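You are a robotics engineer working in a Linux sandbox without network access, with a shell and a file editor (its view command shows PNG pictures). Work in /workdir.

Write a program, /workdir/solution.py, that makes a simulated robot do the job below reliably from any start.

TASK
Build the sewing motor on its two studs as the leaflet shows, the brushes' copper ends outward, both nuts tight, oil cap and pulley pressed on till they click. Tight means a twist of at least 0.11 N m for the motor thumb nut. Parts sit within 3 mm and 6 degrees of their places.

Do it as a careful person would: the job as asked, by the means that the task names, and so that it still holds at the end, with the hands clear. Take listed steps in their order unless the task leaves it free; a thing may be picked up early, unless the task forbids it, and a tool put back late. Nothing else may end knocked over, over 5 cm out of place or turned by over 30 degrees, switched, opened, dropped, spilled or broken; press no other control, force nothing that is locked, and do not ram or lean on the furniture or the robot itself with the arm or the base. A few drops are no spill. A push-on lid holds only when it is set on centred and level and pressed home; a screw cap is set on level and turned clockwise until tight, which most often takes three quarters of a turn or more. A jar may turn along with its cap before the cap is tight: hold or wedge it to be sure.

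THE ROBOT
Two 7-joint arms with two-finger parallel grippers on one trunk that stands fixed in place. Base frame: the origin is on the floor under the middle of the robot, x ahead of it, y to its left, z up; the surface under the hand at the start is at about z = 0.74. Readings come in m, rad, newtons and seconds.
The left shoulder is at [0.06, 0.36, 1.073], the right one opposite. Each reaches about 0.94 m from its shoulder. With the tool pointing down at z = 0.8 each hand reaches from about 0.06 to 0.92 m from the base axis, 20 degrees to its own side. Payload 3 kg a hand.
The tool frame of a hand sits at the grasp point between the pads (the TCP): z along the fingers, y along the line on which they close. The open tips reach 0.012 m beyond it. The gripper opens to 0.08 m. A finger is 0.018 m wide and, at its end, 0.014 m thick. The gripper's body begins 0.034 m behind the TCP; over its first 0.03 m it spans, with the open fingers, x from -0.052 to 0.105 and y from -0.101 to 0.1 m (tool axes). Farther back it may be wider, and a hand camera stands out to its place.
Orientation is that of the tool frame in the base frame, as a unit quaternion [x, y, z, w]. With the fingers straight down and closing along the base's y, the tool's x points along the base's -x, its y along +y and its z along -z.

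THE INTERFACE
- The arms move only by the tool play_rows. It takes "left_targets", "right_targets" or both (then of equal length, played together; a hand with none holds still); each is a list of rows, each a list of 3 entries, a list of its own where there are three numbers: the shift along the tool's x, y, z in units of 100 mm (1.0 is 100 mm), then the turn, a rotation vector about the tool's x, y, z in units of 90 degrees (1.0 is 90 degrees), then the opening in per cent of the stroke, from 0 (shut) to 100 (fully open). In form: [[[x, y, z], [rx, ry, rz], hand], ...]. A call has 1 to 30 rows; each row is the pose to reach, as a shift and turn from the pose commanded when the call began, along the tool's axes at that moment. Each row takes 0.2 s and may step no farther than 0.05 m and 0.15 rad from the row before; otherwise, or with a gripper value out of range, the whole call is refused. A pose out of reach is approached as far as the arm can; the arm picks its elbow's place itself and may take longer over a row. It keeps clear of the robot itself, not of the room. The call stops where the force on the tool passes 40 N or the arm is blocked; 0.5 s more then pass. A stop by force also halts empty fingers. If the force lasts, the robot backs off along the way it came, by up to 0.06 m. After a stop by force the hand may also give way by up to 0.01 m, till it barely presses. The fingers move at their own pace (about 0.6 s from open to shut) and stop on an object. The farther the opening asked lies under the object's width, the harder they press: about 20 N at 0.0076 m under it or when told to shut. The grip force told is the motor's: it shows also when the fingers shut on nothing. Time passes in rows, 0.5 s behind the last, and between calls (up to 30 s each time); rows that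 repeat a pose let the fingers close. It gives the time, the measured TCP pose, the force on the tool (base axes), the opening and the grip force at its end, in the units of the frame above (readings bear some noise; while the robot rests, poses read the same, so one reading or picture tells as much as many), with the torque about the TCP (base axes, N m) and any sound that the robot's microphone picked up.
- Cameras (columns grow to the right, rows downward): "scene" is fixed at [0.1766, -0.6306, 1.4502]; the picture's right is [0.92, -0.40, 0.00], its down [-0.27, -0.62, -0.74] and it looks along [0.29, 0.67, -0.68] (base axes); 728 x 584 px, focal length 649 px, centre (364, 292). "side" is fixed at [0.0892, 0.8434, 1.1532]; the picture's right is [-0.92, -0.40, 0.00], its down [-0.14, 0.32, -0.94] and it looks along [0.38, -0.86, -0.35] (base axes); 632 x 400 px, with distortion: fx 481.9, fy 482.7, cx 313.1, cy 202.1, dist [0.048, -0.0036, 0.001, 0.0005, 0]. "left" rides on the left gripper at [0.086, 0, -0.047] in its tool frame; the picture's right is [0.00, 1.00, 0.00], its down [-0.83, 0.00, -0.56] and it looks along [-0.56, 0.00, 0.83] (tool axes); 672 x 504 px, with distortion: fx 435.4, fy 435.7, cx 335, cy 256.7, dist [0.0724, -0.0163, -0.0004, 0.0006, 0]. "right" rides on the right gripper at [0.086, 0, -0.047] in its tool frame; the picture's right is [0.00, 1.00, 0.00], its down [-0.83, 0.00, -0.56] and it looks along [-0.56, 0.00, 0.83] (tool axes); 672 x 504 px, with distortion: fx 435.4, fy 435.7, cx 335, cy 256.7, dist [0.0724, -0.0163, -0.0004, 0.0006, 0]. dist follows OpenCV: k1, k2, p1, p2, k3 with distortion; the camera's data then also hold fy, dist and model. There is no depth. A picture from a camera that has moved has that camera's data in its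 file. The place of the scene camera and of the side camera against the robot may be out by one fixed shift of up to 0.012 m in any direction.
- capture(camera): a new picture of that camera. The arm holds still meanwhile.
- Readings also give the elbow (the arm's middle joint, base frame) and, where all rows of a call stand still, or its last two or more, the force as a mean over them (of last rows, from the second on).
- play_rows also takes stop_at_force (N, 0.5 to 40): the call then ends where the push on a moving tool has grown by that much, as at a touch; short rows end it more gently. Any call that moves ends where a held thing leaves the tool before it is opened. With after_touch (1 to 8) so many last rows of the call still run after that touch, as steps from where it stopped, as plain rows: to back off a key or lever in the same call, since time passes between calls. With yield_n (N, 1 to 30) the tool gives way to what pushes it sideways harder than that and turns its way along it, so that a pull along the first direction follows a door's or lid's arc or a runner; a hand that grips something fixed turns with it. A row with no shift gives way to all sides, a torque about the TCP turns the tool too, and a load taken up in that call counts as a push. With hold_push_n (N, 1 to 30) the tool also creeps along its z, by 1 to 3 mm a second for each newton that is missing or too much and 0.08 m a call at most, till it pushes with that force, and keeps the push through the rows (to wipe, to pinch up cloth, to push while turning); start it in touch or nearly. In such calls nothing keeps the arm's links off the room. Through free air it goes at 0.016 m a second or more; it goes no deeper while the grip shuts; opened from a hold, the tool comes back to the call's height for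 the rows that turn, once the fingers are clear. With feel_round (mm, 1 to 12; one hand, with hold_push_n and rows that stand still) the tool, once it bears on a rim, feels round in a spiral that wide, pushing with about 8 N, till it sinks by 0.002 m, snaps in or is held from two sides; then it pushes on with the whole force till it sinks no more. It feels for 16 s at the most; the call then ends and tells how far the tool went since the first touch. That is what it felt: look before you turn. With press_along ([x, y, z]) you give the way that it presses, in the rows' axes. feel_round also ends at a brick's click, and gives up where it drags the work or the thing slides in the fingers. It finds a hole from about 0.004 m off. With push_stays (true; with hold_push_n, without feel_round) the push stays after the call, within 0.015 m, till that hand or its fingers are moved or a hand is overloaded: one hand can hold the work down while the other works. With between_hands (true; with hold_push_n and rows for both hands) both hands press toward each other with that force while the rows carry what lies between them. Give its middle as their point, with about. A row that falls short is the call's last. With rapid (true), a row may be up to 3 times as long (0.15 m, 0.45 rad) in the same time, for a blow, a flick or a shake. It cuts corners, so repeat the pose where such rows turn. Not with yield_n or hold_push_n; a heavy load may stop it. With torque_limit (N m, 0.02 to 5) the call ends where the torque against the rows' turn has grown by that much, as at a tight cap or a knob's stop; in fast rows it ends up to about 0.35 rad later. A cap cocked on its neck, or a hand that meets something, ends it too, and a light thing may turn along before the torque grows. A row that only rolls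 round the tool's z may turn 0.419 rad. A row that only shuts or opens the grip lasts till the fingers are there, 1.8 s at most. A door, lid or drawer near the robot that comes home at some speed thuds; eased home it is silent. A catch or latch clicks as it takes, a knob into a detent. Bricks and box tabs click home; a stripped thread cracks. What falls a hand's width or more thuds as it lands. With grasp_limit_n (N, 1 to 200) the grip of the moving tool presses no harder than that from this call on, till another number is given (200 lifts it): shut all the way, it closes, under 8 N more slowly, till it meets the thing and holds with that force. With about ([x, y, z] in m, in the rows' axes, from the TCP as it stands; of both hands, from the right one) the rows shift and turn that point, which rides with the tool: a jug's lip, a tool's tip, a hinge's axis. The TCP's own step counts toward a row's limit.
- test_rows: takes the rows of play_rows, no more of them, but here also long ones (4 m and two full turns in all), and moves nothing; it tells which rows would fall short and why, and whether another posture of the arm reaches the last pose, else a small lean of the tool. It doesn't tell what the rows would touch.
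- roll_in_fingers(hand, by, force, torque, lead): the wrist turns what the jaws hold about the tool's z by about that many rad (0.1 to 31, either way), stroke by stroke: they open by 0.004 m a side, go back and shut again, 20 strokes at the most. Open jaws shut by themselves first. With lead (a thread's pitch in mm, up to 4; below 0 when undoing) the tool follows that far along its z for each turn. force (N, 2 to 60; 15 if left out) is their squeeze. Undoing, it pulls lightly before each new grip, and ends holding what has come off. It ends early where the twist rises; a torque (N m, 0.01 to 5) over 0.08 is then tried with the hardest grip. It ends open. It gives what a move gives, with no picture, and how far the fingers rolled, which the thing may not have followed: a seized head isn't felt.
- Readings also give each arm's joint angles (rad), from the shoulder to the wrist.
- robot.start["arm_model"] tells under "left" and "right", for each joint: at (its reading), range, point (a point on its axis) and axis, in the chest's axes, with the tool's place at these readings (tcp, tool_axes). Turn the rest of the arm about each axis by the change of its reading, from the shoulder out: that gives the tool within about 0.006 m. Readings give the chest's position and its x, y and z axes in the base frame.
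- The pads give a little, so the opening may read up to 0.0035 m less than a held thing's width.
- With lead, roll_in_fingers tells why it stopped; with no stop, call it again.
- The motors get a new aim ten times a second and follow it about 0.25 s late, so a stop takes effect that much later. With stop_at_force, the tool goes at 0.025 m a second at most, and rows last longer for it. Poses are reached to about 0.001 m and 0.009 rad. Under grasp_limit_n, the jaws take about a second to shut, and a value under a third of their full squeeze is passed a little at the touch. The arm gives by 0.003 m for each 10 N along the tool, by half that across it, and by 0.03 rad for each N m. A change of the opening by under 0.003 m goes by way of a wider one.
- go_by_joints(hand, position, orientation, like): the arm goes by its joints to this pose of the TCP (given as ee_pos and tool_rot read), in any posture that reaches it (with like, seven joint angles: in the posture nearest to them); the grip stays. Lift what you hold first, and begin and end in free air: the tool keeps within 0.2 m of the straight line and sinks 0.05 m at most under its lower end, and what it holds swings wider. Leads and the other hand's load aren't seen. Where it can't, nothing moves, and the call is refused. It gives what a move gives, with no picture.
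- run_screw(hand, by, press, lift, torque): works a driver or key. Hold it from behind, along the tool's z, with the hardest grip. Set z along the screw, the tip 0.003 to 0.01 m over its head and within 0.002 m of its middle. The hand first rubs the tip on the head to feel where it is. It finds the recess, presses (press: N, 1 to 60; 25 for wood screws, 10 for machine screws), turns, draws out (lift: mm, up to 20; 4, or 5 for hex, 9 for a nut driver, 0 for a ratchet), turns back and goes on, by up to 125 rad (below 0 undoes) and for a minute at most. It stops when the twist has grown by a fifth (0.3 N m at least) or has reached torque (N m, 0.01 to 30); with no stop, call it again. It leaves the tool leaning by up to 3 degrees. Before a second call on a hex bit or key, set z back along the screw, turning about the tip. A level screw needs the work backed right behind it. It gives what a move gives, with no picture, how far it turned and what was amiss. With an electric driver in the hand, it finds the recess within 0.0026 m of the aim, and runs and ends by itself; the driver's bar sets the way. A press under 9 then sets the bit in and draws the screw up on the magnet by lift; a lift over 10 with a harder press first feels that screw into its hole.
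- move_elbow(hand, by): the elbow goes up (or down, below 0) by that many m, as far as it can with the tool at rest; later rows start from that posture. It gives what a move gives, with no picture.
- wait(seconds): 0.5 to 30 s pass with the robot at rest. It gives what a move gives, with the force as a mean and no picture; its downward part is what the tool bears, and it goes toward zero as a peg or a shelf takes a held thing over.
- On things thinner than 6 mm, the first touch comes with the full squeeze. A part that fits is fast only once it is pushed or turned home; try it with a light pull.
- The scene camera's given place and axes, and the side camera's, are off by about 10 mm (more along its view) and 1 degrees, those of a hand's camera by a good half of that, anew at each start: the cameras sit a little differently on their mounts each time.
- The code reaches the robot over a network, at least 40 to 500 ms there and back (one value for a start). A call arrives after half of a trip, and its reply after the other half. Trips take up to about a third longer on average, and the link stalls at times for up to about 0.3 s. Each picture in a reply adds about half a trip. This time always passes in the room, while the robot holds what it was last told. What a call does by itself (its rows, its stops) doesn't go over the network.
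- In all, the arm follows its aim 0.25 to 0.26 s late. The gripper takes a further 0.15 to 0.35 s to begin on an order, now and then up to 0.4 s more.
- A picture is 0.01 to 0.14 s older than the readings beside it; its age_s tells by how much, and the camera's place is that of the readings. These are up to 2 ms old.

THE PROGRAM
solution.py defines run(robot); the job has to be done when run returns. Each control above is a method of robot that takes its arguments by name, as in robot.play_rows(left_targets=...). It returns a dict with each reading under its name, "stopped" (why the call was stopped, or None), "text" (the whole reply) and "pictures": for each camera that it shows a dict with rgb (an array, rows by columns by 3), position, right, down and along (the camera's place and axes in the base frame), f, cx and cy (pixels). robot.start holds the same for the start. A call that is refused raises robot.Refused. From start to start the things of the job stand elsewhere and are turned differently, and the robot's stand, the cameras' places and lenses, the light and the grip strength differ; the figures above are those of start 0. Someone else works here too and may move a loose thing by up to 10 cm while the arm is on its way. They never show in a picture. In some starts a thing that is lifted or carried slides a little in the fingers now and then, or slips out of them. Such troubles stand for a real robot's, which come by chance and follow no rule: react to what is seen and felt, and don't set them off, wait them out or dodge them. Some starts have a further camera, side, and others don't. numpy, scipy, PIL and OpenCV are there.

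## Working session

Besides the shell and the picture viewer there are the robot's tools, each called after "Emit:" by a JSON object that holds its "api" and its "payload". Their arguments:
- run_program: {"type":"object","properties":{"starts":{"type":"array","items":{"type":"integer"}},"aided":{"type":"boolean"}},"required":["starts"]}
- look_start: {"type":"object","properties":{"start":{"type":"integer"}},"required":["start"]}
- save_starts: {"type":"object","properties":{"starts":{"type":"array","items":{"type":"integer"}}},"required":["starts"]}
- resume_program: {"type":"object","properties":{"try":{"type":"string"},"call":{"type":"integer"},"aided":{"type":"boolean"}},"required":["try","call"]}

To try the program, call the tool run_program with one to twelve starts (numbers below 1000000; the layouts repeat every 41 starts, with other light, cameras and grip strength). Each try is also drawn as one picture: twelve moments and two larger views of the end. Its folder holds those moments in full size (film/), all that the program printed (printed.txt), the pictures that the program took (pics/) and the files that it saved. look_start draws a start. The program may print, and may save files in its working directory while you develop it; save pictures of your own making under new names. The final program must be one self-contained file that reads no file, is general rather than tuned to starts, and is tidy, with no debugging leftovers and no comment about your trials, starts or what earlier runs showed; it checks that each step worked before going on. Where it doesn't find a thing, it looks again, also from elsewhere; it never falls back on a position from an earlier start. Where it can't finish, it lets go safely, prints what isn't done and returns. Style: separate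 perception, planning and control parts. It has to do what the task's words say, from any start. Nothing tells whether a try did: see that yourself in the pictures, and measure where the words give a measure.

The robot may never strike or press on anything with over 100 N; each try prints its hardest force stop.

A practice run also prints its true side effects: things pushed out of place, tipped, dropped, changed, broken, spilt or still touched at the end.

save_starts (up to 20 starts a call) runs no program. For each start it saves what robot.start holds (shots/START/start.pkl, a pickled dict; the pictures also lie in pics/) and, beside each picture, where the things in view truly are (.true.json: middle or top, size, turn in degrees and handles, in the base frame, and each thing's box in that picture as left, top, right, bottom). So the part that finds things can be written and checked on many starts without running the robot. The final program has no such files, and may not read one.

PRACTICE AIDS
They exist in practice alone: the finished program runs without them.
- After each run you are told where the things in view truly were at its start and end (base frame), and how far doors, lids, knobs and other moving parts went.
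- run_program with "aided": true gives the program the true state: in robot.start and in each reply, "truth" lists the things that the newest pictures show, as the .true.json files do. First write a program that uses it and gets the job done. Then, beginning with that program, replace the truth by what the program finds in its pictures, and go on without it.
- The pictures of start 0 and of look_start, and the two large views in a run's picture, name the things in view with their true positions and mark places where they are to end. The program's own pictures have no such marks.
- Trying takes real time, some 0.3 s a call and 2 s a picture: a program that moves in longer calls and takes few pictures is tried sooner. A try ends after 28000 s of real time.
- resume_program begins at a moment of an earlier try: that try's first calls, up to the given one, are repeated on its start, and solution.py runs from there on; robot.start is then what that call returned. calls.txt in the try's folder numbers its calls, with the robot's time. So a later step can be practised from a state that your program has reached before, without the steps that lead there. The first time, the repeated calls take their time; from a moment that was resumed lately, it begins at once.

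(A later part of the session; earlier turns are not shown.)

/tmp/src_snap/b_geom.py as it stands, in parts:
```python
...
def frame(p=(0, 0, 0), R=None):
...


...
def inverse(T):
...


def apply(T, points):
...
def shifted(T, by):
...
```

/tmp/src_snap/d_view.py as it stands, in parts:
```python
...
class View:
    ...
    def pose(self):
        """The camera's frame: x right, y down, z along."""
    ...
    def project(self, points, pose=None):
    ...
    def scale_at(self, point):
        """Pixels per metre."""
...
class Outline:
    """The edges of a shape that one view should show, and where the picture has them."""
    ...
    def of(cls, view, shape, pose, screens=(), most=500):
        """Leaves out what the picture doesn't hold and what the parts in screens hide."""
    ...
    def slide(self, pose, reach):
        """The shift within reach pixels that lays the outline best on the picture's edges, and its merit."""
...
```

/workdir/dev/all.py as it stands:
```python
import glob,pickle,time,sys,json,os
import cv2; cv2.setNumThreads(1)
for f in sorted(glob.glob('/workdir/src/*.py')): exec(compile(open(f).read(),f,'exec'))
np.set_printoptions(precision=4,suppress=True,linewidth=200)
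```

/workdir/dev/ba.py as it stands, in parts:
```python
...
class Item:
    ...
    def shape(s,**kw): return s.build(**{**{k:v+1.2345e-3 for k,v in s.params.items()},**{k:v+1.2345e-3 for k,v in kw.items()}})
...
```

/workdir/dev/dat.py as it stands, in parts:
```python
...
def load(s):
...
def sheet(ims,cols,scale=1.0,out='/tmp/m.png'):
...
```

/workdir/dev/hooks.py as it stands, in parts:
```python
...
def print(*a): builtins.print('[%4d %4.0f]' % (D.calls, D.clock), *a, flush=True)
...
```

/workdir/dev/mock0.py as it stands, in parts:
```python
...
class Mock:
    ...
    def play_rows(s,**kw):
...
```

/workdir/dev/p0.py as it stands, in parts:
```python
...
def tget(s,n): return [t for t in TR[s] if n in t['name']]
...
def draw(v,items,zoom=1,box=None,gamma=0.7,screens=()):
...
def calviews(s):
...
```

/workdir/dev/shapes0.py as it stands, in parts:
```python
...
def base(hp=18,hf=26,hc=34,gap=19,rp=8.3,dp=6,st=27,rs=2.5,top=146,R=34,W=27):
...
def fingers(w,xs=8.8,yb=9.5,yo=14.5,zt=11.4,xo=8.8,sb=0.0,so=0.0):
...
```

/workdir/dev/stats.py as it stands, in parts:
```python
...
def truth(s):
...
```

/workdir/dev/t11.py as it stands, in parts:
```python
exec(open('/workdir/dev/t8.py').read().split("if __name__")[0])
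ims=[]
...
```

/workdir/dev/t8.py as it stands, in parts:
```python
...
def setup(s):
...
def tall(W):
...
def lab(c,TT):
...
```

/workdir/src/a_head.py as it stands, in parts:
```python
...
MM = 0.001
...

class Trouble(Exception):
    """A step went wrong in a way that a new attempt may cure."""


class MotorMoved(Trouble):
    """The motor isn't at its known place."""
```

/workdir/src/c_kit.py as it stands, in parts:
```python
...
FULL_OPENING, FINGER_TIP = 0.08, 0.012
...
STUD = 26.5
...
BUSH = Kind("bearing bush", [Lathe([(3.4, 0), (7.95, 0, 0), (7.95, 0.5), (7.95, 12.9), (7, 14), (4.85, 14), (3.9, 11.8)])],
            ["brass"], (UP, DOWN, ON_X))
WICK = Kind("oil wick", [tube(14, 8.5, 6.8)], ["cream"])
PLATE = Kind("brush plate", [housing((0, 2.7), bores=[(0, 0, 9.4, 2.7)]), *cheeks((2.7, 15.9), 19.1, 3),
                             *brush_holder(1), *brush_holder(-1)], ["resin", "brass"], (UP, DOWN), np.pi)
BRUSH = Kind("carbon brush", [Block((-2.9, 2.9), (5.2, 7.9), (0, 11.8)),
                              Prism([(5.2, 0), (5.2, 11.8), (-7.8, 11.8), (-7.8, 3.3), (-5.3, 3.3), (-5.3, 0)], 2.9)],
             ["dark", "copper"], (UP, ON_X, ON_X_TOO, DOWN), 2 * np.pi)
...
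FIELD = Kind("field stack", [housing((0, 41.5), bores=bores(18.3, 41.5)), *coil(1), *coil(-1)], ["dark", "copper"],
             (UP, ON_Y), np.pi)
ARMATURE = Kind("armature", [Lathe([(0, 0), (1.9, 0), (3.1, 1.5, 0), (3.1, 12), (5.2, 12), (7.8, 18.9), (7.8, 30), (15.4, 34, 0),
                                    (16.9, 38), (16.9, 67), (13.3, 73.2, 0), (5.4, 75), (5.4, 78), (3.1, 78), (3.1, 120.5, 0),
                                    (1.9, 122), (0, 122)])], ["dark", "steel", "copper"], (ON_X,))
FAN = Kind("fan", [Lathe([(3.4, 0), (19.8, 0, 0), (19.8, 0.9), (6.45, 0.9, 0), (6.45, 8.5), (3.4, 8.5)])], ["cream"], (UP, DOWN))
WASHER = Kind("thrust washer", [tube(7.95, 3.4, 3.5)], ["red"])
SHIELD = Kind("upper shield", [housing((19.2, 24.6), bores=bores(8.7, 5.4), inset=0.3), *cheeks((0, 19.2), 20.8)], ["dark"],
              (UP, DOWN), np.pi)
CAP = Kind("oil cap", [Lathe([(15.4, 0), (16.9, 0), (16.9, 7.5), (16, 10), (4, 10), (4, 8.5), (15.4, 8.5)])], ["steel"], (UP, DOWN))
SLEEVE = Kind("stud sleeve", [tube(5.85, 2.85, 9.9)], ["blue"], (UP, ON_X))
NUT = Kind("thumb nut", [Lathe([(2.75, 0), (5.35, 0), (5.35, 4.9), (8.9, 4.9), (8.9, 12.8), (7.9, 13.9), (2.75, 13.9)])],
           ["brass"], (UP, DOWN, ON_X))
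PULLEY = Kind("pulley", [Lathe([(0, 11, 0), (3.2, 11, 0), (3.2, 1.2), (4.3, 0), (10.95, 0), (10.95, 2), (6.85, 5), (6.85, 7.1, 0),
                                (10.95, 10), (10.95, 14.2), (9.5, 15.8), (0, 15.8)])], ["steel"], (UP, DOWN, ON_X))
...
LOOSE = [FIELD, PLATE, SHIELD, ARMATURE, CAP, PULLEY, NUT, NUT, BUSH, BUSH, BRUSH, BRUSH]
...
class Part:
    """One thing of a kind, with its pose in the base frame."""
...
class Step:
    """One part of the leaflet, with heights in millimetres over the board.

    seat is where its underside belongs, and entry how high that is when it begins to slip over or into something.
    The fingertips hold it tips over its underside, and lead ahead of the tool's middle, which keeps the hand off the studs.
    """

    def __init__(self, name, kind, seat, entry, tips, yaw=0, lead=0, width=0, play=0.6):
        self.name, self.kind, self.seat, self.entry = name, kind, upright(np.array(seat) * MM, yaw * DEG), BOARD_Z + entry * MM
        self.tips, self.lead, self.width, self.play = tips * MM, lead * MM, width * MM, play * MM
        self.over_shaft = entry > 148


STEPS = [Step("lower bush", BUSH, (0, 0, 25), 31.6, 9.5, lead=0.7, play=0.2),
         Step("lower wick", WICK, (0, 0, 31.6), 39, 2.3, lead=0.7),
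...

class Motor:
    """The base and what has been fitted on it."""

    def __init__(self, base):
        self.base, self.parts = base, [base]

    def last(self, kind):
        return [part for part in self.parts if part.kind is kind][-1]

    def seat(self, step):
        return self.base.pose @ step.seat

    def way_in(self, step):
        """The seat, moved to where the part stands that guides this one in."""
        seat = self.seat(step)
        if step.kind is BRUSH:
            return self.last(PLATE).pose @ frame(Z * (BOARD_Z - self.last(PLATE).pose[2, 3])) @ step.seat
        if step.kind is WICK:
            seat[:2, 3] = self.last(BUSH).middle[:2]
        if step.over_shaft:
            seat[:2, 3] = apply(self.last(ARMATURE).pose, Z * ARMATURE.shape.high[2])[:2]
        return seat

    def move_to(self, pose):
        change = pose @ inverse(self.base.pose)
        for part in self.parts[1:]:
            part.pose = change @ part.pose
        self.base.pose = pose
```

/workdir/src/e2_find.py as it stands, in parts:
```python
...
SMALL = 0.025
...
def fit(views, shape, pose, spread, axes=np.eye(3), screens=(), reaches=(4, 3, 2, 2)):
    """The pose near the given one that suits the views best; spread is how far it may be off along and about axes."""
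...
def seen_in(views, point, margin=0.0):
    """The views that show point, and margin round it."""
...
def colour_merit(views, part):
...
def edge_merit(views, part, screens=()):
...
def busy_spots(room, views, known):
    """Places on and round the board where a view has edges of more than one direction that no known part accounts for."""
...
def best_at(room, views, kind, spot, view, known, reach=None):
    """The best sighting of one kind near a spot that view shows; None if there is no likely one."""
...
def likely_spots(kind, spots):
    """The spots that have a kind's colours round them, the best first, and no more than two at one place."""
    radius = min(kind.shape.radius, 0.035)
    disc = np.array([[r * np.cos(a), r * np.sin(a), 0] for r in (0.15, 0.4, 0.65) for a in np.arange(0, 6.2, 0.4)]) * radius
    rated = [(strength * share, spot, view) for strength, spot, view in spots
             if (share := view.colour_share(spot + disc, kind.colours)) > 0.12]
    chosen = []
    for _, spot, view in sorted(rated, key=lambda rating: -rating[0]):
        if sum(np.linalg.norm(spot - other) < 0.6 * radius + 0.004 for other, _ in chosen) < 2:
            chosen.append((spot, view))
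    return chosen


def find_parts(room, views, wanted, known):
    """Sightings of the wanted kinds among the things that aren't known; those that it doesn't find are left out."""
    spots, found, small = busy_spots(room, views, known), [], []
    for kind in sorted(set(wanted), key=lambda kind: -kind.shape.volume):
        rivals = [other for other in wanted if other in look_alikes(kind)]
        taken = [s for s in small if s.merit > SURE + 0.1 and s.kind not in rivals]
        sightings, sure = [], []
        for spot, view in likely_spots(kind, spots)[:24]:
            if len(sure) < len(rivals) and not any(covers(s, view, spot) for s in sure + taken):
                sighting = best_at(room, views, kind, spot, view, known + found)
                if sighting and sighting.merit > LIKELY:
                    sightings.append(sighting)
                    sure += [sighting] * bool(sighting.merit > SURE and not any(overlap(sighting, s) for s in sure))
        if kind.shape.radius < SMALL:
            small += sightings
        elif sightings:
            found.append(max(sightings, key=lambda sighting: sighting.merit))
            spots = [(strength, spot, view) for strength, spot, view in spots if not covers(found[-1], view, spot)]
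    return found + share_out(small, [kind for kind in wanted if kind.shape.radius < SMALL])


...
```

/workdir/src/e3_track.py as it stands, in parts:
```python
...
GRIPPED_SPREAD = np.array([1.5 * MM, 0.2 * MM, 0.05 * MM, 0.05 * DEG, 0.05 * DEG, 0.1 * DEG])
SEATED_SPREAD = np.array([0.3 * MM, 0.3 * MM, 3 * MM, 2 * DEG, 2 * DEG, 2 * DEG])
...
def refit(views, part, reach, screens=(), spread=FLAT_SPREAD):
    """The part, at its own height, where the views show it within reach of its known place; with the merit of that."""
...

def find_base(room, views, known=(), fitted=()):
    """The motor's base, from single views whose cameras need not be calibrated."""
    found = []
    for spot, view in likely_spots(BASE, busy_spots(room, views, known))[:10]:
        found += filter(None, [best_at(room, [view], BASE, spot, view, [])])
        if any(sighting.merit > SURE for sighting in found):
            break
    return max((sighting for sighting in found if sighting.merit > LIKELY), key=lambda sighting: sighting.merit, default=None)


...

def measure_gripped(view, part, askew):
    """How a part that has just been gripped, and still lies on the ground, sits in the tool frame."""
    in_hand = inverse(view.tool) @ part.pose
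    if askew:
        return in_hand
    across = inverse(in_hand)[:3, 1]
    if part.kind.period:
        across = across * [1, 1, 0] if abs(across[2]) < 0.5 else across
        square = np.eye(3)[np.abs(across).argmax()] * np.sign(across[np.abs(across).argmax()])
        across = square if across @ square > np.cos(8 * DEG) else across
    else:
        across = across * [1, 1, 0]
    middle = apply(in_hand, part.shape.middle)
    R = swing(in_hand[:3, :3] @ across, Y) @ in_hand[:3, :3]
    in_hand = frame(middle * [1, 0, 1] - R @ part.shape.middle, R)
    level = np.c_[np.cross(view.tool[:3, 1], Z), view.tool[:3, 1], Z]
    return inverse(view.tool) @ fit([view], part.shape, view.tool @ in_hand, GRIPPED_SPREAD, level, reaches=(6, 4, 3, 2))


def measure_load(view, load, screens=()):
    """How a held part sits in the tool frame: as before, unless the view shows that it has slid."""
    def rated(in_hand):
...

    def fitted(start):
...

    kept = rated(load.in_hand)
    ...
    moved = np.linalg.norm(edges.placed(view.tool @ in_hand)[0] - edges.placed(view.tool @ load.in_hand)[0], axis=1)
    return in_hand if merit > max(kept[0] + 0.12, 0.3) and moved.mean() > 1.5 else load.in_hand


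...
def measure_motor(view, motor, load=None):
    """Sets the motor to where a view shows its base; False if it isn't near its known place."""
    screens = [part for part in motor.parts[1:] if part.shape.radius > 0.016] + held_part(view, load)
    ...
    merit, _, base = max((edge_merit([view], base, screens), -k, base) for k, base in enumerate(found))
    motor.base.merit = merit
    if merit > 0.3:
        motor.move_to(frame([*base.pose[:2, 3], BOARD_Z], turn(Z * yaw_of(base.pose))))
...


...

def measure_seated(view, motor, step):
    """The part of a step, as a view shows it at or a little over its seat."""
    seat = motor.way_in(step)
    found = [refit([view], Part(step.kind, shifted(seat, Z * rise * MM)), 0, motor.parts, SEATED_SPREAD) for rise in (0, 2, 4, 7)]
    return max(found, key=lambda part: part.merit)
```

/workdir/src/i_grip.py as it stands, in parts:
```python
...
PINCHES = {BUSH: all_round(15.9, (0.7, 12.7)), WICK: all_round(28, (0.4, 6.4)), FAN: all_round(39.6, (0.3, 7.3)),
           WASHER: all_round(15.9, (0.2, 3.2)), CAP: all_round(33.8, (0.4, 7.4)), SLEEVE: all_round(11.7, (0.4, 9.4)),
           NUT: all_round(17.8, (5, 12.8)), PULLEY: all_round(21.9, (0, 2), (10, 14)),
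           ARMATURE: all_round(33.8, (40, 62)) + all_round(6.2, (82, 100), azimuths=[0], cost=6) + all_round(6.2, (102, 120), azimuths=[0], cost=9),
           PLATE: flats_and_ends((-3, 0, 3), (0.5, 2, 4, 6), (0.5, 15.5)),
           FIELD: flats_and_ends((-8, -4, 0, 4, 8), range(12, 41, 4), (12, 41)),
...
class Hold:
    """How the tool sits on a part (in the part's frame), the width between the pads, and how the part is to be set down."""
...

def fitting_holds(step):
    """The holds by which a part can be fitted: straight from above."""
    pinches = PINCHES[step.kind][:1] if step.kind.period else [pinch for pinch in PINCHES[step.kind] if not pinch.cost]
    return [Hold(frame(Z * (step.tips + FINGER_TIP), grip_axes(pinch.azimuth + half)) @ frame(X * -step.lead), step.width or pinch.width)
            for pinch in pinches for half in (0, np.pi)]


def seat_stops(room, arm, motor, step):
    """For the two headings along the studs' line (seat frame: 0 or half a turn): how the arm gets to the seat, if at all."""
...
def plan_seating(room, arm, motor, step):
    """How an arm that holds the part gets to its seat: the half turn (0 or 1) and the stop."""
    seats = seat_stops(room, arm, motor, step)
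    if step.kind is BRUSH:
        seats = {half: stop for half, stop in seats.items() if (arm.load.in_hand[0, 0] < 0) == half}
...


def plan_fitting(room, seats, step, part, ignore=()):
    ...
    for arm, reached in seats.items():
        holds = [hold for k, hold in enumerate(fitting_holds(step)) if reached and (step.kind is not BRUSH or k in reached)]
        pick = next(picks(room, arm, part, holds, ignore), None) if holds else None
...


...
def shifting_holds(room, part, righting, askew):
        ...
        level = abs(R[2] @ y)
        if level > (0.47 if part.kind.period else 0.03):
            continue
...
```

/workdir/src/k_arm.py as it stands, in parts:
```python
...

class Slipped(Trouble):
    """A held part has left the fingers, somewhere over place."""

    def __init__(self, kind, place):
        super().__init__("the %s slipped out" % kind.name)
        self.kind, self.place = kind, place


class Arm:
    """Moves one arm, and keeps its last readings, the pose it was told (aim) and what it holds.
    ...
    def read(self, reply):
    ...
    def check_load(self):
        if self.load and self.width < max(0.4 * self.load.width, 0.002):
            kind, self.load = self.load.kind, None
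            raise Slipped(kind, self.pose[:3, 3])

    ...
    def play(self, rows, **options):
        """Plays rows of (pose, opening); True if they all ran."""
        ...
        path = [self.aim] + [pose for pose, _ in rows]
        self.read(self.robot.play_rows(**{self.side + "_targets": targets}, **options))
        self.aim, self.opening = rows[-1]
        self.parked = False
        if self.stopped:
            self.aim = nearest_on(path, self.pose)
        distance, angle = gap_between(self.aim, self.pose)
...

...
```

```bash
cd /workdir; cat dev/p0.py dev/dat.py; ls shots | head -60; python - <<'E'
import pickle,numpy as np
T=pickle.load(open('dev/truth.pkl','rb'))
print(type(T), list(T)[:5])
for s in (59,61,69,72):
    print(s)
    for t in T[s] if isinstance(T[s],list) else T[s].values(): print('  ',t if not isinstance(t,dict) else {k:t[k] for k in t if k in('name','centre','tilt','turn')})
E
```

```text
exec(open('/workdir/dev/all.py').read()); sys.path.insert(0,'/workdir/dev')
from dat import *
TR=pickle.load(open('/workdir/dev/truth.pkl','rb'))
def views_of(s,mounts=None):
    cams={h:Camera(h) for h in ('left','right')}; V=[]
    if mounts:
        for h in cams: cams[h].mount=mounts[h]
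    for c in load(s):
        v=View(c,cams[c['hand']],c['tcp'][:3,3],c['width']); v.tag=c['tag']; v.of=c.get('of'); v.truth=c['truth']; V.append(v)
    return cams,V
def tget(s,n): return [t for t in TR[s] if n in t['name']]
def tboard(s): return frame(np.array(tget(s,'fan')[0]['centre'])*[1,1,0]+[0.015,0.125,BOARD_Z])
def tbase(s):
    b=tget(s,'lower')[0]; return upright([*b['centre'][:2],BOARD_Z],b['yaw']*DEG)
def draw(v,items,zoom=1,box=None,gamma=0.7,screens=()):
    im=(255*(v.rgb/255.)**gamma).astype(np.uint8)
    im[cv2.morphologyEx(v.usable,cv2.MORPH_GRADIENT,np.ones((2,2),np.uint8))>0]=(0,255,255)
    o=np.zeros(2)
    if box is not None:
        c,r=box; o=np.round(np.array(c)-r); im=cv2.warpAffine(im,np.array([[1,0,-o[0]],[0,1,-o[1]]],float),(2*r,2*r))
    im=cv2.resize(im,None,fx=zoom,fy=zoom,interpolation=cv2.INTER_CUBIC)
    for sh,T in items:
        O=Outline.of(v,sh,T,screens,most=3000)
        if len(O.points)<2: continue
        s=O.support(T)
        for p,w in zip(O.placed(T)[0],s): cv2.circle(im,tuple(np.round(((p-o+0.5)*zoom-0.5)*8).astype(int)),6,(0,255,0) if w>0.3 else (255,0,255),-1,cv2.LINE_AA,3)
    return im
CAL=pickle.load(open('/workdir/dev/cal.pkl','rb')) if os.path.exists('/workdir/dev/cal.pkl') else {}
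def calviews(s):
    cams,V=views_of(s,CAL[s]['mounts'])
    for v,T in zip(V,CAL[s]['tools']): v.tool=T
    return cams,V
def nearviews(name):
    C=pickle.load(open('/workdir/dev/near.pkl','rb')); out=[]
    for s,i,t,f,png,m,h in C[[k for k in C if name in k][0]]:
        v=View.__new__(View); v.__dict__.update(f); v.rgb=cv2.imdecode(png,1); v.camera=Camera(h); v.camera.mount=m; v.mask_fingers(); v.s=s; v.of=t; out.append(v)
    return out
import pickle,glob,cv2,numpy as np
def load(s):
    d=sorted(glob.glob(f'/workdir/runs/*_start{s}/data.pkl'))[-1]
    D=pickle.load(open(d,'rb'))
    for c in D: c['rgb']=cv2.imdecode(c['rgb'],1)
    return D
def sheet(ims,cols,scale=1.0,out='/tmp/m.png'):
    ims=[cv2.resize(i,None,fx=scale,fy=scale,interpolation=cv2.INTER_AREA if scale<1 else cv2.INTER_CUBIC) for i in ims]
    h=max(i.shape[0] for i in ims); w=max(i.shape[1] for i in ims)
    S=np.zeros((h*-(-len(ims)//cols),w*cols,3),np.uint8)
    for k,i in enumerate(ims): S[k//cols*h:k//cols*h+i.shape[0],k%cols*w:k%cols*w+i.shape[1]]=i if i.ndim==3 else i[...,None]
    cv2.imwrite(out,S[...,::-1])
0
1
10
11
12
13
14
15
16
17
18
19
2
20
21
22
23
24
25
26
27
28
29
3
30
31
32
33
34
35
36
37
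38
39
4
5
6
7
8
9
<class 'dict'> [41, 42, 43, 44, 45]
59
   {'name': 'lower end shield', 'centre': [0.455, -0.06, 0.825], 'tilt': 0}
   {'name': 'bearing bush', 'centre': [0.354, 0.163, 0.759], 'tilt': 0}
   {'name': 'felt oil wick', 'centre': [0.33, 0.126, 0.761], 'tilt': 0}
   {'name': 'bearing bush', 'centre': [0.309, -0.122, 0.759], 'tilt': 0}
   {'name': 'felt oil wick', 'centre': [0.33, -0.246, 0.761], 'tilt': 0}
   {'name': 'brush plate', 'centre': [0.338, 0.252, 0.76], 'tilt': 0}
   {'name': 'carbon brush', 'centre': [0.253, 0.281, 0.746], 'tilt': 0}
   {'name': 'carbon brush', 'centre': [0.562, 0.027, 0.758], 'tilt': 0}
   {'name': 'field stack', 'centre': [0.259, -0.053, 0.774], 'tilt': 19}
   {'name': 'armature', 'centre': [0.415, 0.279, 0.77], 'tilt': 88}
   {'name': 'cooling fan', 'centre': [0.41, -0.185, 0.762], 'tilt': 0}
   {'name': 'thrust washer', 'centre': [0.41, -0.255, 0.763], 'tilt': 0}
   {'name': 'upper end shield', 'centre': [0.494, -0.195, 0.764], 'tilt': 0}
   {'name': 'stud sleeve', 'centre': [0.33, -0.31, 0.761], 'tilt': 0}
   {'name': 'stud sleeve', 'centre': [0.33, -0.37, 0.761], 'tilt': 0}
   {'name': 'oil cap', 'centre': [0.473, -0.447, 0.757], 'tilt': 0}
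61
   {'name': 'lower end shield', 'centre': [0.386, 0.072, 0.825], 'tilt': 0}
   {'name': 'bearing bush', 'centre': [0.287, 0.01, 0.759], 'tilt': 0}
   {'name': 'felt oil wick', 'centre': [0.33, 0.226, 0.761], 'tilt': 0}
   {'name': 'bearing bush', 'centre': [0.526, -0.274, 0.759], 'tilt': 0}
   {'name': 'felt oil wick', 'centre': [0.33, -0.146, 0.761], 'tilt': 0}
   {'name': 'brush plate', 'centre': [0.272, 0.359, 0.76], 'tilt': 0}
   {'name': 'carbon brush', 'centre': [0.344, 0.323, 0.758], 'tilt': 0}
   {'name': 'carbon brush', 'centre': [0.568, 0.247, 0.758], 'tilt': 0}
   {'name': 'field stack', 'centre': [0.499, 0.154, 0.776], 'tilt': 0}
   {'name': 'armature', 'centre': [0.538, 0.3, 0.769], 'tilt': 90}
   {'name': 'cooling fan', 'centre': [0.41, -0.085, 0.762], 'tilt': 0}
   {'name': 'thrust washer', 'centre': [0.41, -0.155, 0.763], 'tilt': 0}
   {'name': 'upper end shield', 'centre': [0.513, 0.051, 0.764], 'tilt': 0}
   {'name': 'stud sleeve', 'centre': [0.33, -0.21, 0.761], 'tilt': 0}
   {'name': 'stud sleeve', 'centre': [0.33, -0.27, 0.761], 'tilt': 0}
   {'name': 'oil cap', 'centre': [0.353, -0.351, 0.757], 'tilt': 0}
69
   {'name': 'lower end shield', 'centre': [0.715, -0.049, 0.825], 'tilt': 0}
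   {'name': 'bearing bush', 'centre': [0.538, 0.129, 0.759], 'tilt': 0}
   {'name': 'felt oil wick', 'centre': [0.58, 0.126, 0.761], 'tilt': 0}
   {'name': 'bearing bush', 'centre': [0.7, -0.414, 0.759], 'tilt': 0}
   {'name': 'felt oil wick', 'centre': [0.58, -0.246, 0.761], 'tilt': 0}
   {'name': 'brush plate', 'centre': [0.649, 0.114, 0.76], 'tilt': 0}
   {'name': 'carbon brush', 'centre': [0.677, 0.297, 0.758], 'tilt': 0}
   {'name': 'carbon brush', 'centre': [0.81, 0.155, 0.758], 'tilt': 0}
   {'name': 'field stack', 'centre': [0.549, 0.223, 0.776], 'tilt': 0}
   {'name': 'armature', 'centre': [0.632, 0.282, 0.769], 'tilt': 90}
   {'name': 'cooling fan', 'centre': [0.66, -0.185, 0.762], 'tilt': 0}
   {'name': 'thrust washer', 'centre': [0.66, -0.255, 0.763], 'tilt': 0}
   {'name': 'upper end shield', 'centre': [0.579, -0.125, 0.764], 'tilt': 0}
   {'name': 'stud sleeve', 'centre': [0.58, -0.31, 0.761], 'tilt': 0}
   {'name': 'stud sleeve', 'centre': [0.58, -0.37, 0.761], 'tilt': 0}
   {'name': 'oil cap', 'centre': [0.524, -0.293, 0.757], 'tilt': 0}
72
   {'name': 'lower end shield', 'centre': [0.57, 0.129, 0.825], 'tilt': 0}
   {'name': 'bearing bush', 'centre': [0.625, 0.357, 0.759], 'tilt': 0}
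   {'name': 'felt oil wick', 'centre': [0.43, 0.276, 0.761], 'tilt': 0}
   {'name': 'bearing bush', 'centre': [0.552, -0.22, 0.759], 'tilt': 0}
   {'name': 'felt oil wick', 'centre': [0.43, -0.096, 0.761], 'tilt': 0}
   {'name': 'brush plate', 'centre': [0.516, 0.461, 0.76], 'tilt': 0}
   {'name': 'carbon brush', 'centre': [0.593, 0.285, 0.758], 'tilt': 0}
   {'name': 'carbon brush', 'centre': [0.383, 0.234, 0.758], 'tilt': 0}
   {'name': 'field stack', 'centre': [0.503, 0.322, 0.776], 'tilt': 0}
   {'name': 'armature', 'centre': [0.447, 0.061, 0.769], 'tilt': 90}
   {'name': 'cooling fan', 'centre': [0.51, -0.035, 0.762], 'tilt': 0}
   {'name': 'thrust washer', 'centre': [0.51, -0.105, 0.763], 'tilt': 0}
   {'name': 'upper end shield', 'centre': [0.631, -0.112, 0.764], 'tilt': 0}
   {'name': 'stud sleeve', 'centre': [0.43, -0.16, 0.761], 'tilt': 0}
   {'name': 'stud sleeve', 'centre': [0.43, -0.22, 0.761], 'tilt': 0}
   {'name': 'oil cap', 'centre': [0.527, -0.321, 0.752], 'tilt': 26}
   {'name': 'field stack', 'centre': [0.516, 0.238, 0.776], 'tilt': 0}
```

```bash
cd /workdir; cat dev/all.py | head -20; cat dev/t8.py; cat dev/r8.sh; cat > /tmp/h1.py <<'E'
exec(open('/workdir/dev/p0.py').read())
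F=pickle.load(open('/workdir/dev/found.pkl','rb'))
ims=[]
for s in (59,61,69,72):
    cams,V=calviews(s)
    tr=tget(s,'carbon') if s!=72 else tget(s,'oil cap')
    fb=[apply(T,BRUSH.shape.middle) for n,T,m,r in F[s] if n=='carbon brush']
    miss=[t for t in tr if s==72 or min(np.linalg.norm(np.array(t['centre'])-f) for f in fb)>0.01]
    for t in miss:
        c=np.array(t['centre']); vs=sorted(seen_in([v for v in V if v.tag!='near'],c),key=lambda v:-v.scale_at(c))
        print(s,c,[(v.tag,round(v.scale_at(c))) for v in vs])
        for v in vs[:4]: ims.append(draw(v,[],2,(v.project(c),70)))
        ims+= [np.zeros((280,280,3),np.uint8)]*(4-len(vs[:4]))
sheet(ims,4)
E
export OMP_NUM_THREADS=1 OPENBLAS_NUM_THREADS=1; python /tmp/h1.py
```

```text
import glob,pickle,time,sys,json,os
import cv2; cv2.setNumThreads(1)
for f in sorted(glob.glob('/workdir/src/*.py')): exec(compile(open(f).read(),f,'exec'))
np.set_printoptions(precision=4,suppress=True,linewidth=200)
exec(open('/workdir/dev/p0.py').read())
NAME={'lower':BASE,'bearing':BUSH,'brush plate':PLATE,'carbon':BRUSH,'field':FIELD,'upper':SHIELD,'cap':CAP,'armature':ARMATURE}
def kind_of(t): return next((NAME[n] for n in NAME if n in t['name']),None)
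def setup(s):
    cams,V=calviews(s); W=[v for v in V if v.tag=='mid']
    room=Room(); room.board=tboard(s); room.leaflet=find_leaflet([v for v in V if v.tag in('high','mid')],room.board); balance_colours(W)
    known=[Part(BASE,CAL[s]['base'])]+[Part(k,room.board@frame(np.array(p)*MM)) for k,p in PEGS]
    return room,V,W,known
def tall(W):
    out=[]
    for v in W:
        for t in v.truth:
            if kind_of(t) and not any(u['name']==t['name'] and np.linalg.norm(np.array(u['centre'])-t['centre'])<.003 for u in out): out.append(t)
    return out
def lab(c,TT):
    u=min(TT,key=lambda u:np.linalg.norm(c.middle[:2]-u['centre'][:2])); d=np.linalg.norm(c.middle[:2]-u['centre'][:2])*1000
    r=[r is c.rest for r in c.kind.rests].index(True); n=c.kind.name.split()[-1]
    if c.kind in(NUT,PULLEY): return '%s %.2f r%d%s%s'%(n,c.merit,r,'t' if c.tip else '',' ON '+u['name'] if d<8 else '')
    tl=tilt_of(c.pose)/DEG
    ok=kind_of(u) is c.kind and d<2.5 and abs(tl-u['tilt'])<3.5
    return '%s %.2f'%(n,c.merit) if ok else '**%s %.2f r%d tilt%.0f (%s d%.0f t%d)'%(n,c.merit,r,tl,u['name'],d,u['tilt'])
if __name__=='__main__':
  out={}
  for s in range(*map(int,sys.argv[1:])):
    room,V,W,known=setup(s); TT=tall(W); t=time.time()
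    F=find_parts(room,W,LOOSE,known)
    print(s,'%.0fs'%(time.time()-t),len(F),', '.join(lab(c,TT) for c in F),flush=True)
    out[s]=[(c.kind.name,c.pose,c.merit,[r is c.rest for r in c.kind.rests].index(True)) for c in F]
  pickle.dump(out,open(f'/tmp/found{sys.argv[1]}.pkl','wb'))
export OMP_NUM_THREADS=1 OPENBLAS_NUM_THREADS=1; rm -f /tmp/found*.pkl; (timeout 1500 python dev/t8.py 41 61 > /tmp/a.txt 2>&1 &  timeout 1500 python dev/t8.py 61 81 > /tmp/b.txt 2>&1; wait); cat /tmp/a.txt /tmp/b.txt | sed -E 's/( (stack|armature|shield|plate|cap|bush|brush) 0\.[4-9][0-9],?)//g; s/ (nut|pulley) 0\.[4-9][0-9] r0,?( |$)/ /g; s/ (nut|pulley) 0\.[4-9][0-9] r0,?( |$)/ /g'
59 [0.562 0.027 0.758] [('base', 1859), ('base', 1644), ('base', 1612), ('base', 1448), ('mid', 1354), ('mid', 1340), ('base', 1338), ('base', 1204), ('high', 810), ('high', 808)]
61 [0.568 0.247 0.758] [('mid', 1326), ('mid', 1323), ('base', 1268), ('base', 1123), ('high', 798)]
69 [0.677 0.297 0.758] [('mid', 1324), ('mid', 1324), ('high', 779)]
72 [ 0.527 -0.321  0.752] [('mid', 1321), ('mid', 1317), ('high', 805)]
```

View /tmp/m.png

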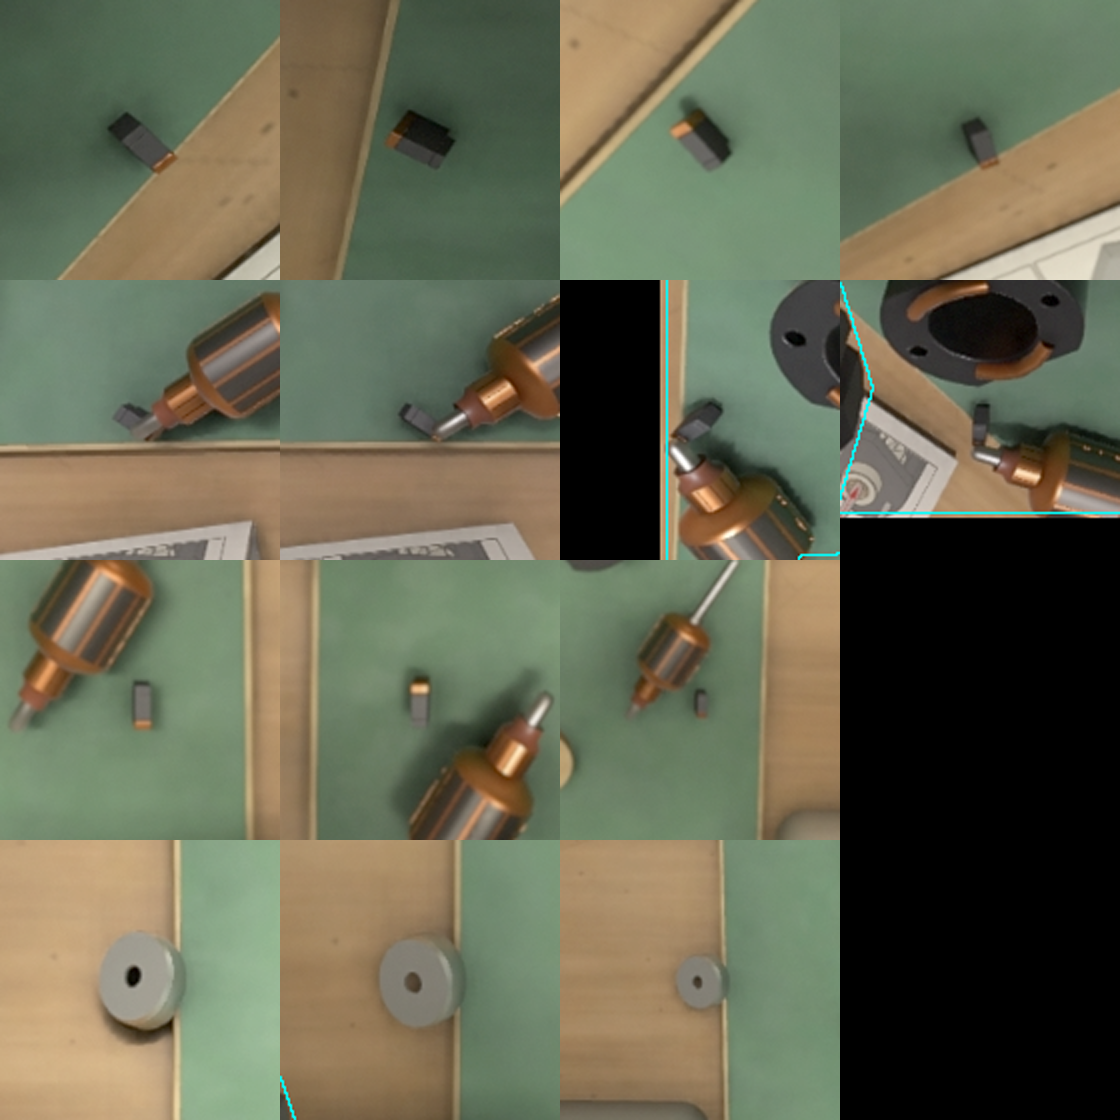

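```bash
cd /workdir; cat > /tmp/h2.py <<'E'
src=open('/workdir/dev/t8.py').read().split("if __name__")[0]; exec(src)
for s,c in ((59,[0.562,0.027,0.758]),(69,[0.677,0.297,0.758]),(61,[0.568,0.247,0.758])):
    c=np.array(c); room,V,W,known=setup(s); TT=tall(W)
    F=find_parts(room,W,LOOSE,known); print(s,len(F),', '.join(lab(x,TT) for x in F))
    sp=busy_spots(room,W,known)
    print(' spots',[(round(st,3),np.round((p-c)*1e3)[:2]) for st,p,v in sp if np.linalg.norm(p-c)<0.025])
    ls=likely_spots(BRUSH,sp); print(' likely',[k for k,(p,v) in enumerate(ls) if np.linalg.norm(p-c)<0.02],len(ls))
    for v in seen_in(W,c):
        b=best_at(room,W,BRUSH,c,v,known+[f for f in F if f.shape.radius>SMALL]); print('  best',lab(b,TT) if b else None, b and (edge_merit(seen_in(W,c),b),colour_merit(seen_in(W,c),b)))
E
export OMP_NUM_THREADS=1 OPENBLAS_NUM_THREADS=1; python /tmp/h2.py
```

```text
59 10 stack 0.62, armature 0.44, shield 0.54, plate 0.71, bush 0.66, nut 0.64 r0, cap 0.64, bush 0.63, brush 0.61, nut 0.60 r0
 spots [(np.float32(0.132), array([5., 2.])), (np.float32(0.187), array([ 5., -2.]))]
 likely [17, 32] 46
  best brush 0.53 (np.float64(0.5300751140775779), np.float64(1.0))
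  best **brush 0.15 r0 tilt0 (carbon brush d8 t0) (np.float64(0.3007138751144686), np.float64(0.49203936410147087))
69 11 stack 0.65, armature 0.43, shield 0.58, plate 0.69, bush 0.61, cap 0.59, nut 0.59 r0, bush 0.59, nut 0.55 r0, pulley 0.45 r0, brush 0.41
 spots [(np.float32(0.136), array([6., 1.])), (np.float32(0.245), array([-18., -15.]))]
 likely [] 45
  best brush 0.52 (np.float64(0.5181400763915867), np.float64(1.0))
  best brush 0.52 (np.float64(0.5185413047793196), np.float64(1.0))
61 11 stack 0.62, armature 0.46, shield 0.58, plate 0.61, nut 0.67 r0, cap 0.66, bush 0.63, nut 0.62 r0, bush 0.62, brush 0.52, pulley 0.45 r0
 spots [(np.float32(0.142), array([-1.,  6.])), (np.float32(0.155), array([ 3., 11.]))]
 likely [13, 30] 56
  best **brush 0.32 r1 tilt90 (carbon brush d3 t0) (np.float64(0.37943440280463), np.float64(0.8359375))
  best **brush 0.29 r2 tilt90 (carbon brush d3 t0) (np.float64(0.3788460880813106), np.float64(0.796875))
```

```bash
cd /workdir; cp -r src /tmp/src_bak; python - <<'E'
import re
def sub(f,a,b,n=1):
    s=open(f).read(); assert s.count(a)>=1,(f,a); open(f,'w').write(s.replace(a,b) if n==0 else s.replace(a,b,n))
# head
sub('src/a_head.py','''class Trouble(Exception):
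    """A step went wrong in a way that a new attempt may cure."""


class MotorMoved(Trouble):
    """The motor isn't at its known place."""
''','''class Trouble(Exception):
    """A step went wrong in a way that a new attempt may cure; round place, things may no longer lie as they did."""

    def __init__(self, text, place=None):
        super().__init__(text)
        self.place = place


class Slipped(Trouble):
    """A held part has left the fingers."""
''')
# kit
sub('src/c_kit.py','''    The fingertips hold it tips over its underside, and lead ahead of the tool's middle, which keeps the hand off the studs.
    """

    def __init__(self, name, kind, seat, entry, tips, yaw=0, lead=0, width=0, play=0.6):''','''    The fingertips hold it tips over its underside, and lead ahead of the tool's middle, which keeps the hand off the studs.
    They press on its top with an opening of straddle, and it has to be lined up within play.
    """

    def __init__(self, name, kind, seat, entry, tips, straddle, yaw=0, lead=0, width=0, play=0.6):''')
sub('src/c_kit.py','''        self.tips, self.lead, self.width, self.play = tips * MM, lead * MM, width * MM, play * MM
''','''        self.tips, self.straddle, self.lead, self.width, self.play = np.array([tips, straddle, lead, width, play]) * MM
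''')
s=open('src/c_kit.py').read()
a=s.index('STEPS = ['); b=s.index('class Motor')
s=s[:a]+'''STEPS = [Step("lower bush", BUSH, (0, 0, 25), 31.6, 9.5, 0, lead=0.7, play=0.2),
         Step("lower wick", WICK, (0, 0, 31.6), 39, 2.3, 18, lead=0.7),
         Step("brush plate", PLATE, (0, 0, 42), 146, 1.2, 20, lead=0.7),
         Step("first brush", BRUSH, (0, 17, 44.8), 48.7, 5.5, 0, lead=0.7, play=0.3),
         Step("second brush", BRUSH, (0, -17, 44.8), 48.7, 5.5, 0, yaw=180, lead=0.7, play=0.3),
         Step("field stack", FIELD, (0, 0, 58), 146, 22, 38, lead=0.7),
         Step("armature", ARMATURE, (0, 0, 27), 100, 99, 0, width=6.2),
         Step("fan", FAN, (0, 0, 104.8), 149, 0.5, 9),
         Step("thrust washer", WASHER, (0, 0, 113.6), 149, 0.3, 9),
         Step("upper shield", SHIELD, (0, 0, 100), 146, 13, 20),
         Step("upper bush", BUSH, (0, 0, 118.5), 149, 8, 9),
         Step("upper wick", WICK, (0, 0, 125), 132.5, 1.2, 18),
         Step("oil cap", CAP, (0, 0, 125), 149, 2.5, 12),
         Step("first sleeve", SLEEVE, (STUD, 0, 125), 146, 3, 7.5),
         Step("second sleeve", SLEEVE, (-STUD, 0, 125), 146, 3, 7.5),
         Step("first nut", NUT, (STUD, 0, 135), 146, 5, 7.5),
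         Step("second nut", NUT, (-STUD, 0, 135), 146, 5, 7.5),
         Step("pulley", PULLEY, (0, 0, 137), 149, 6, 0)]


'''+s[b:]
open('src/c_kit.py','w').write(s)
# find
sub('src/e2_find.py','kind.colours)) > 0.12]','kind.colours)) > 0.06]')
sub('src/e2_find.py','likely_spots(kind, spots)[:24]','likely_spots(kind, spots)[:36]')
# track
sub('src/e3_track.py','def find_base(room, views, known=(), fitted=()):','def find_base(room, views, known=()):')
sub('src/e3_track.py','''    return inverse(view.tool) @ fit([view], part.shape, view.tool @ in_hand, GRIPPED_SPREAD, level, reaches=(6, 4, 3, 2))
''','''    return slid_across(view, part.kind, in_hand, level)
''')
sub('src/e3_track.py','''def measure_gripped(''','''def slid_across(view, kind, in_hand, axes, screens=()):
    """A held part's pose in the tool frame, moved along the first of the axes to where the view shows it."""
    starts = [shifted(view.tool @ in_hand, axes[:, 0] * x * MM) for x in (0, -1.3, 1.3)]
    found = [Part(kind, fit([view], kind.shape, start, GRIPPED_SPREAD, axes, screens)) for start in starts]
    return inverse(view.tool) @ max(found, key=lambda part: edge_merit([view], part, screens)).pose


def measure_gripped(''')
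sub('src/e3_track.py','''    return in_hand if merit > max(kept[0] + 0.12, 0.3) and moved.mean() > 1.5 else load.in_hand
''','''    if merit < max(kept[0] + 0.12, 0.3) or moved.mean() < 1.5:
        return load.in_hand
    across = rated(slid_across(view, load.kind, load.in_hand, view.tool[:3, :3], screens))
    return across[1] if moved.mean() < 4 and across[0] > merit - 0.06 else in_hand
''')
sub('src/e3_track.py','''    """Sets the motor to where a view shows its base; False if it isn't near its known place."""''','''    """Sets the motor to where a view shows its base; False if the view doesn't show it near its known place."""''')
sub('src/e3_track.py','''    motor.base.merit = merit
''','')
sub('src/e3_track.py','''def measure_seated(view, motor, step):
    """The part of a step, as a view shows it at or a little over its seat."""
    seat = motor.way_in(step)
    found = [refit([view], Part(step.kind, shifted(seat, Z * rise * MM)), 0, motor.parts, SEATED_SPREAD) for rise in (0, 2, 4, 7)]
    return max(found, key=lambda part: part.merit)
''','''def measure_seated(view, motor, step):
    """The part of a step, as a view shows it at or over its seat."""
    seat = motor.way_in(step)
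    rises = [0, *np.arange(2 * MM, min(step.entry - seat[2, 3], 0.04) + 2 * MM, 2.5 * MM)]
    found = [Part(step.kind, shifted(seat, Z * rise)) for rise in rises]
    found[1:] = sorted(found[1:], key=lambda part: -Outline.of(view, part.shape, part.pose, most=120).slide(part.pose, 3)[1])[:3]
    found = [refit([view], part, 0, motor.parts, SEATED_SPREAD) for part in found]
    return max(found, key=lambda part: part.merit + 0.04 * (part is found[0]))
''')
# grip
sub('src/i_grip.py','''def fitting_holds(step):
    """The holds by which a part can be fitted: straight from above."""
    pinches = PINCHES[step.kind][:1] if step.kind.period else [pinch for pinch in PINCHES[step.kind] if not pinch.cost]
    return [Hold(frame(Z * (step.tips + FINGER_TIP), grip_axes''','''def fitting_holds(step, on_peg=True):
    """The holds by which a part can be fitted: straight from above."""
    pinches = PINCHES[step.kind][:1] if step.kind.period else [pinch for pinch in PINCHES[step.kind] if not pinch.cost]
    tips = step.tips if on_peg else max(step.tips, 1.2 * MM)
    return [Hold(frame(Z * (tips + FINGER_TIP), grip_axes''')
sub('src/i_grip.py','enumerate(fitting_holds(step)) if reached','enumerate(fitting_holds(step, part.on_peg)) if reached')
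sub('src/i_grip.py','if level > (0.47 if part.kind.period else 0.03):','if level > (0.47 if part.kind.period or abs(R[2, 2]) > 0.5 else 0.03):')
sub('src/i_grip.py','''    """How an arm that holds the part gets to its seat: the half turn (0 or 1) and the stop."""
    seats = seat_stops(room, arm, motor, step)
    if step.kind is BRUSH:''','''    """How an arm gets to a step's seat with what it holds: the half turn (0 or 1) and the stop."""
    seats = seat_stops(room, arm, motor, step)
    if step.kind is BRUSH and arm.load:''')
# arm
sub('src/k_arm.py','''class Slipped(Trouble):
    """A held part has left the fingers, somewhere over place."""

    def __init__(self, kind, place):
        super().__init__("the %s slipped out" % kind.name)
        self.kind, self.place = kind, place


''','')
sub('src/k_arm.py','''        if self.load and self.width < max(0.4 * self.load.width, 0.002):
            kind, self.load = self.load.kind, None
            raise Slipped(kind, self.pose[:3, 3])''','''        if self.load and self.width < 0.002:
            kind, self.load = self.load.kind, None
            raise Slipped("the %s slipped out" % kind.name, self.pose[:3, 3])''')
sub('src/k_arm.py','''        self.read(self.robot.play_rows(**{self.side + "_targets": targets}, **options))
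''','''        try:
            self.read(self.robot.play_rows(**{self.side + "_targets": targets}, **options))
        except self.robot.Refused as refusal:
            raise Trouble("the %s arm refused a move: %s" % (self.side, refusal))
''')
E
export OMP_NUM_THREADS=1 OPENBLAS_NUM_THREADS=1; time bash dev/r8.sh
```

```text
Still running in the background as job /tmp/bash_jobs.1000/e8f5da17a2ae (pid 7111).
```

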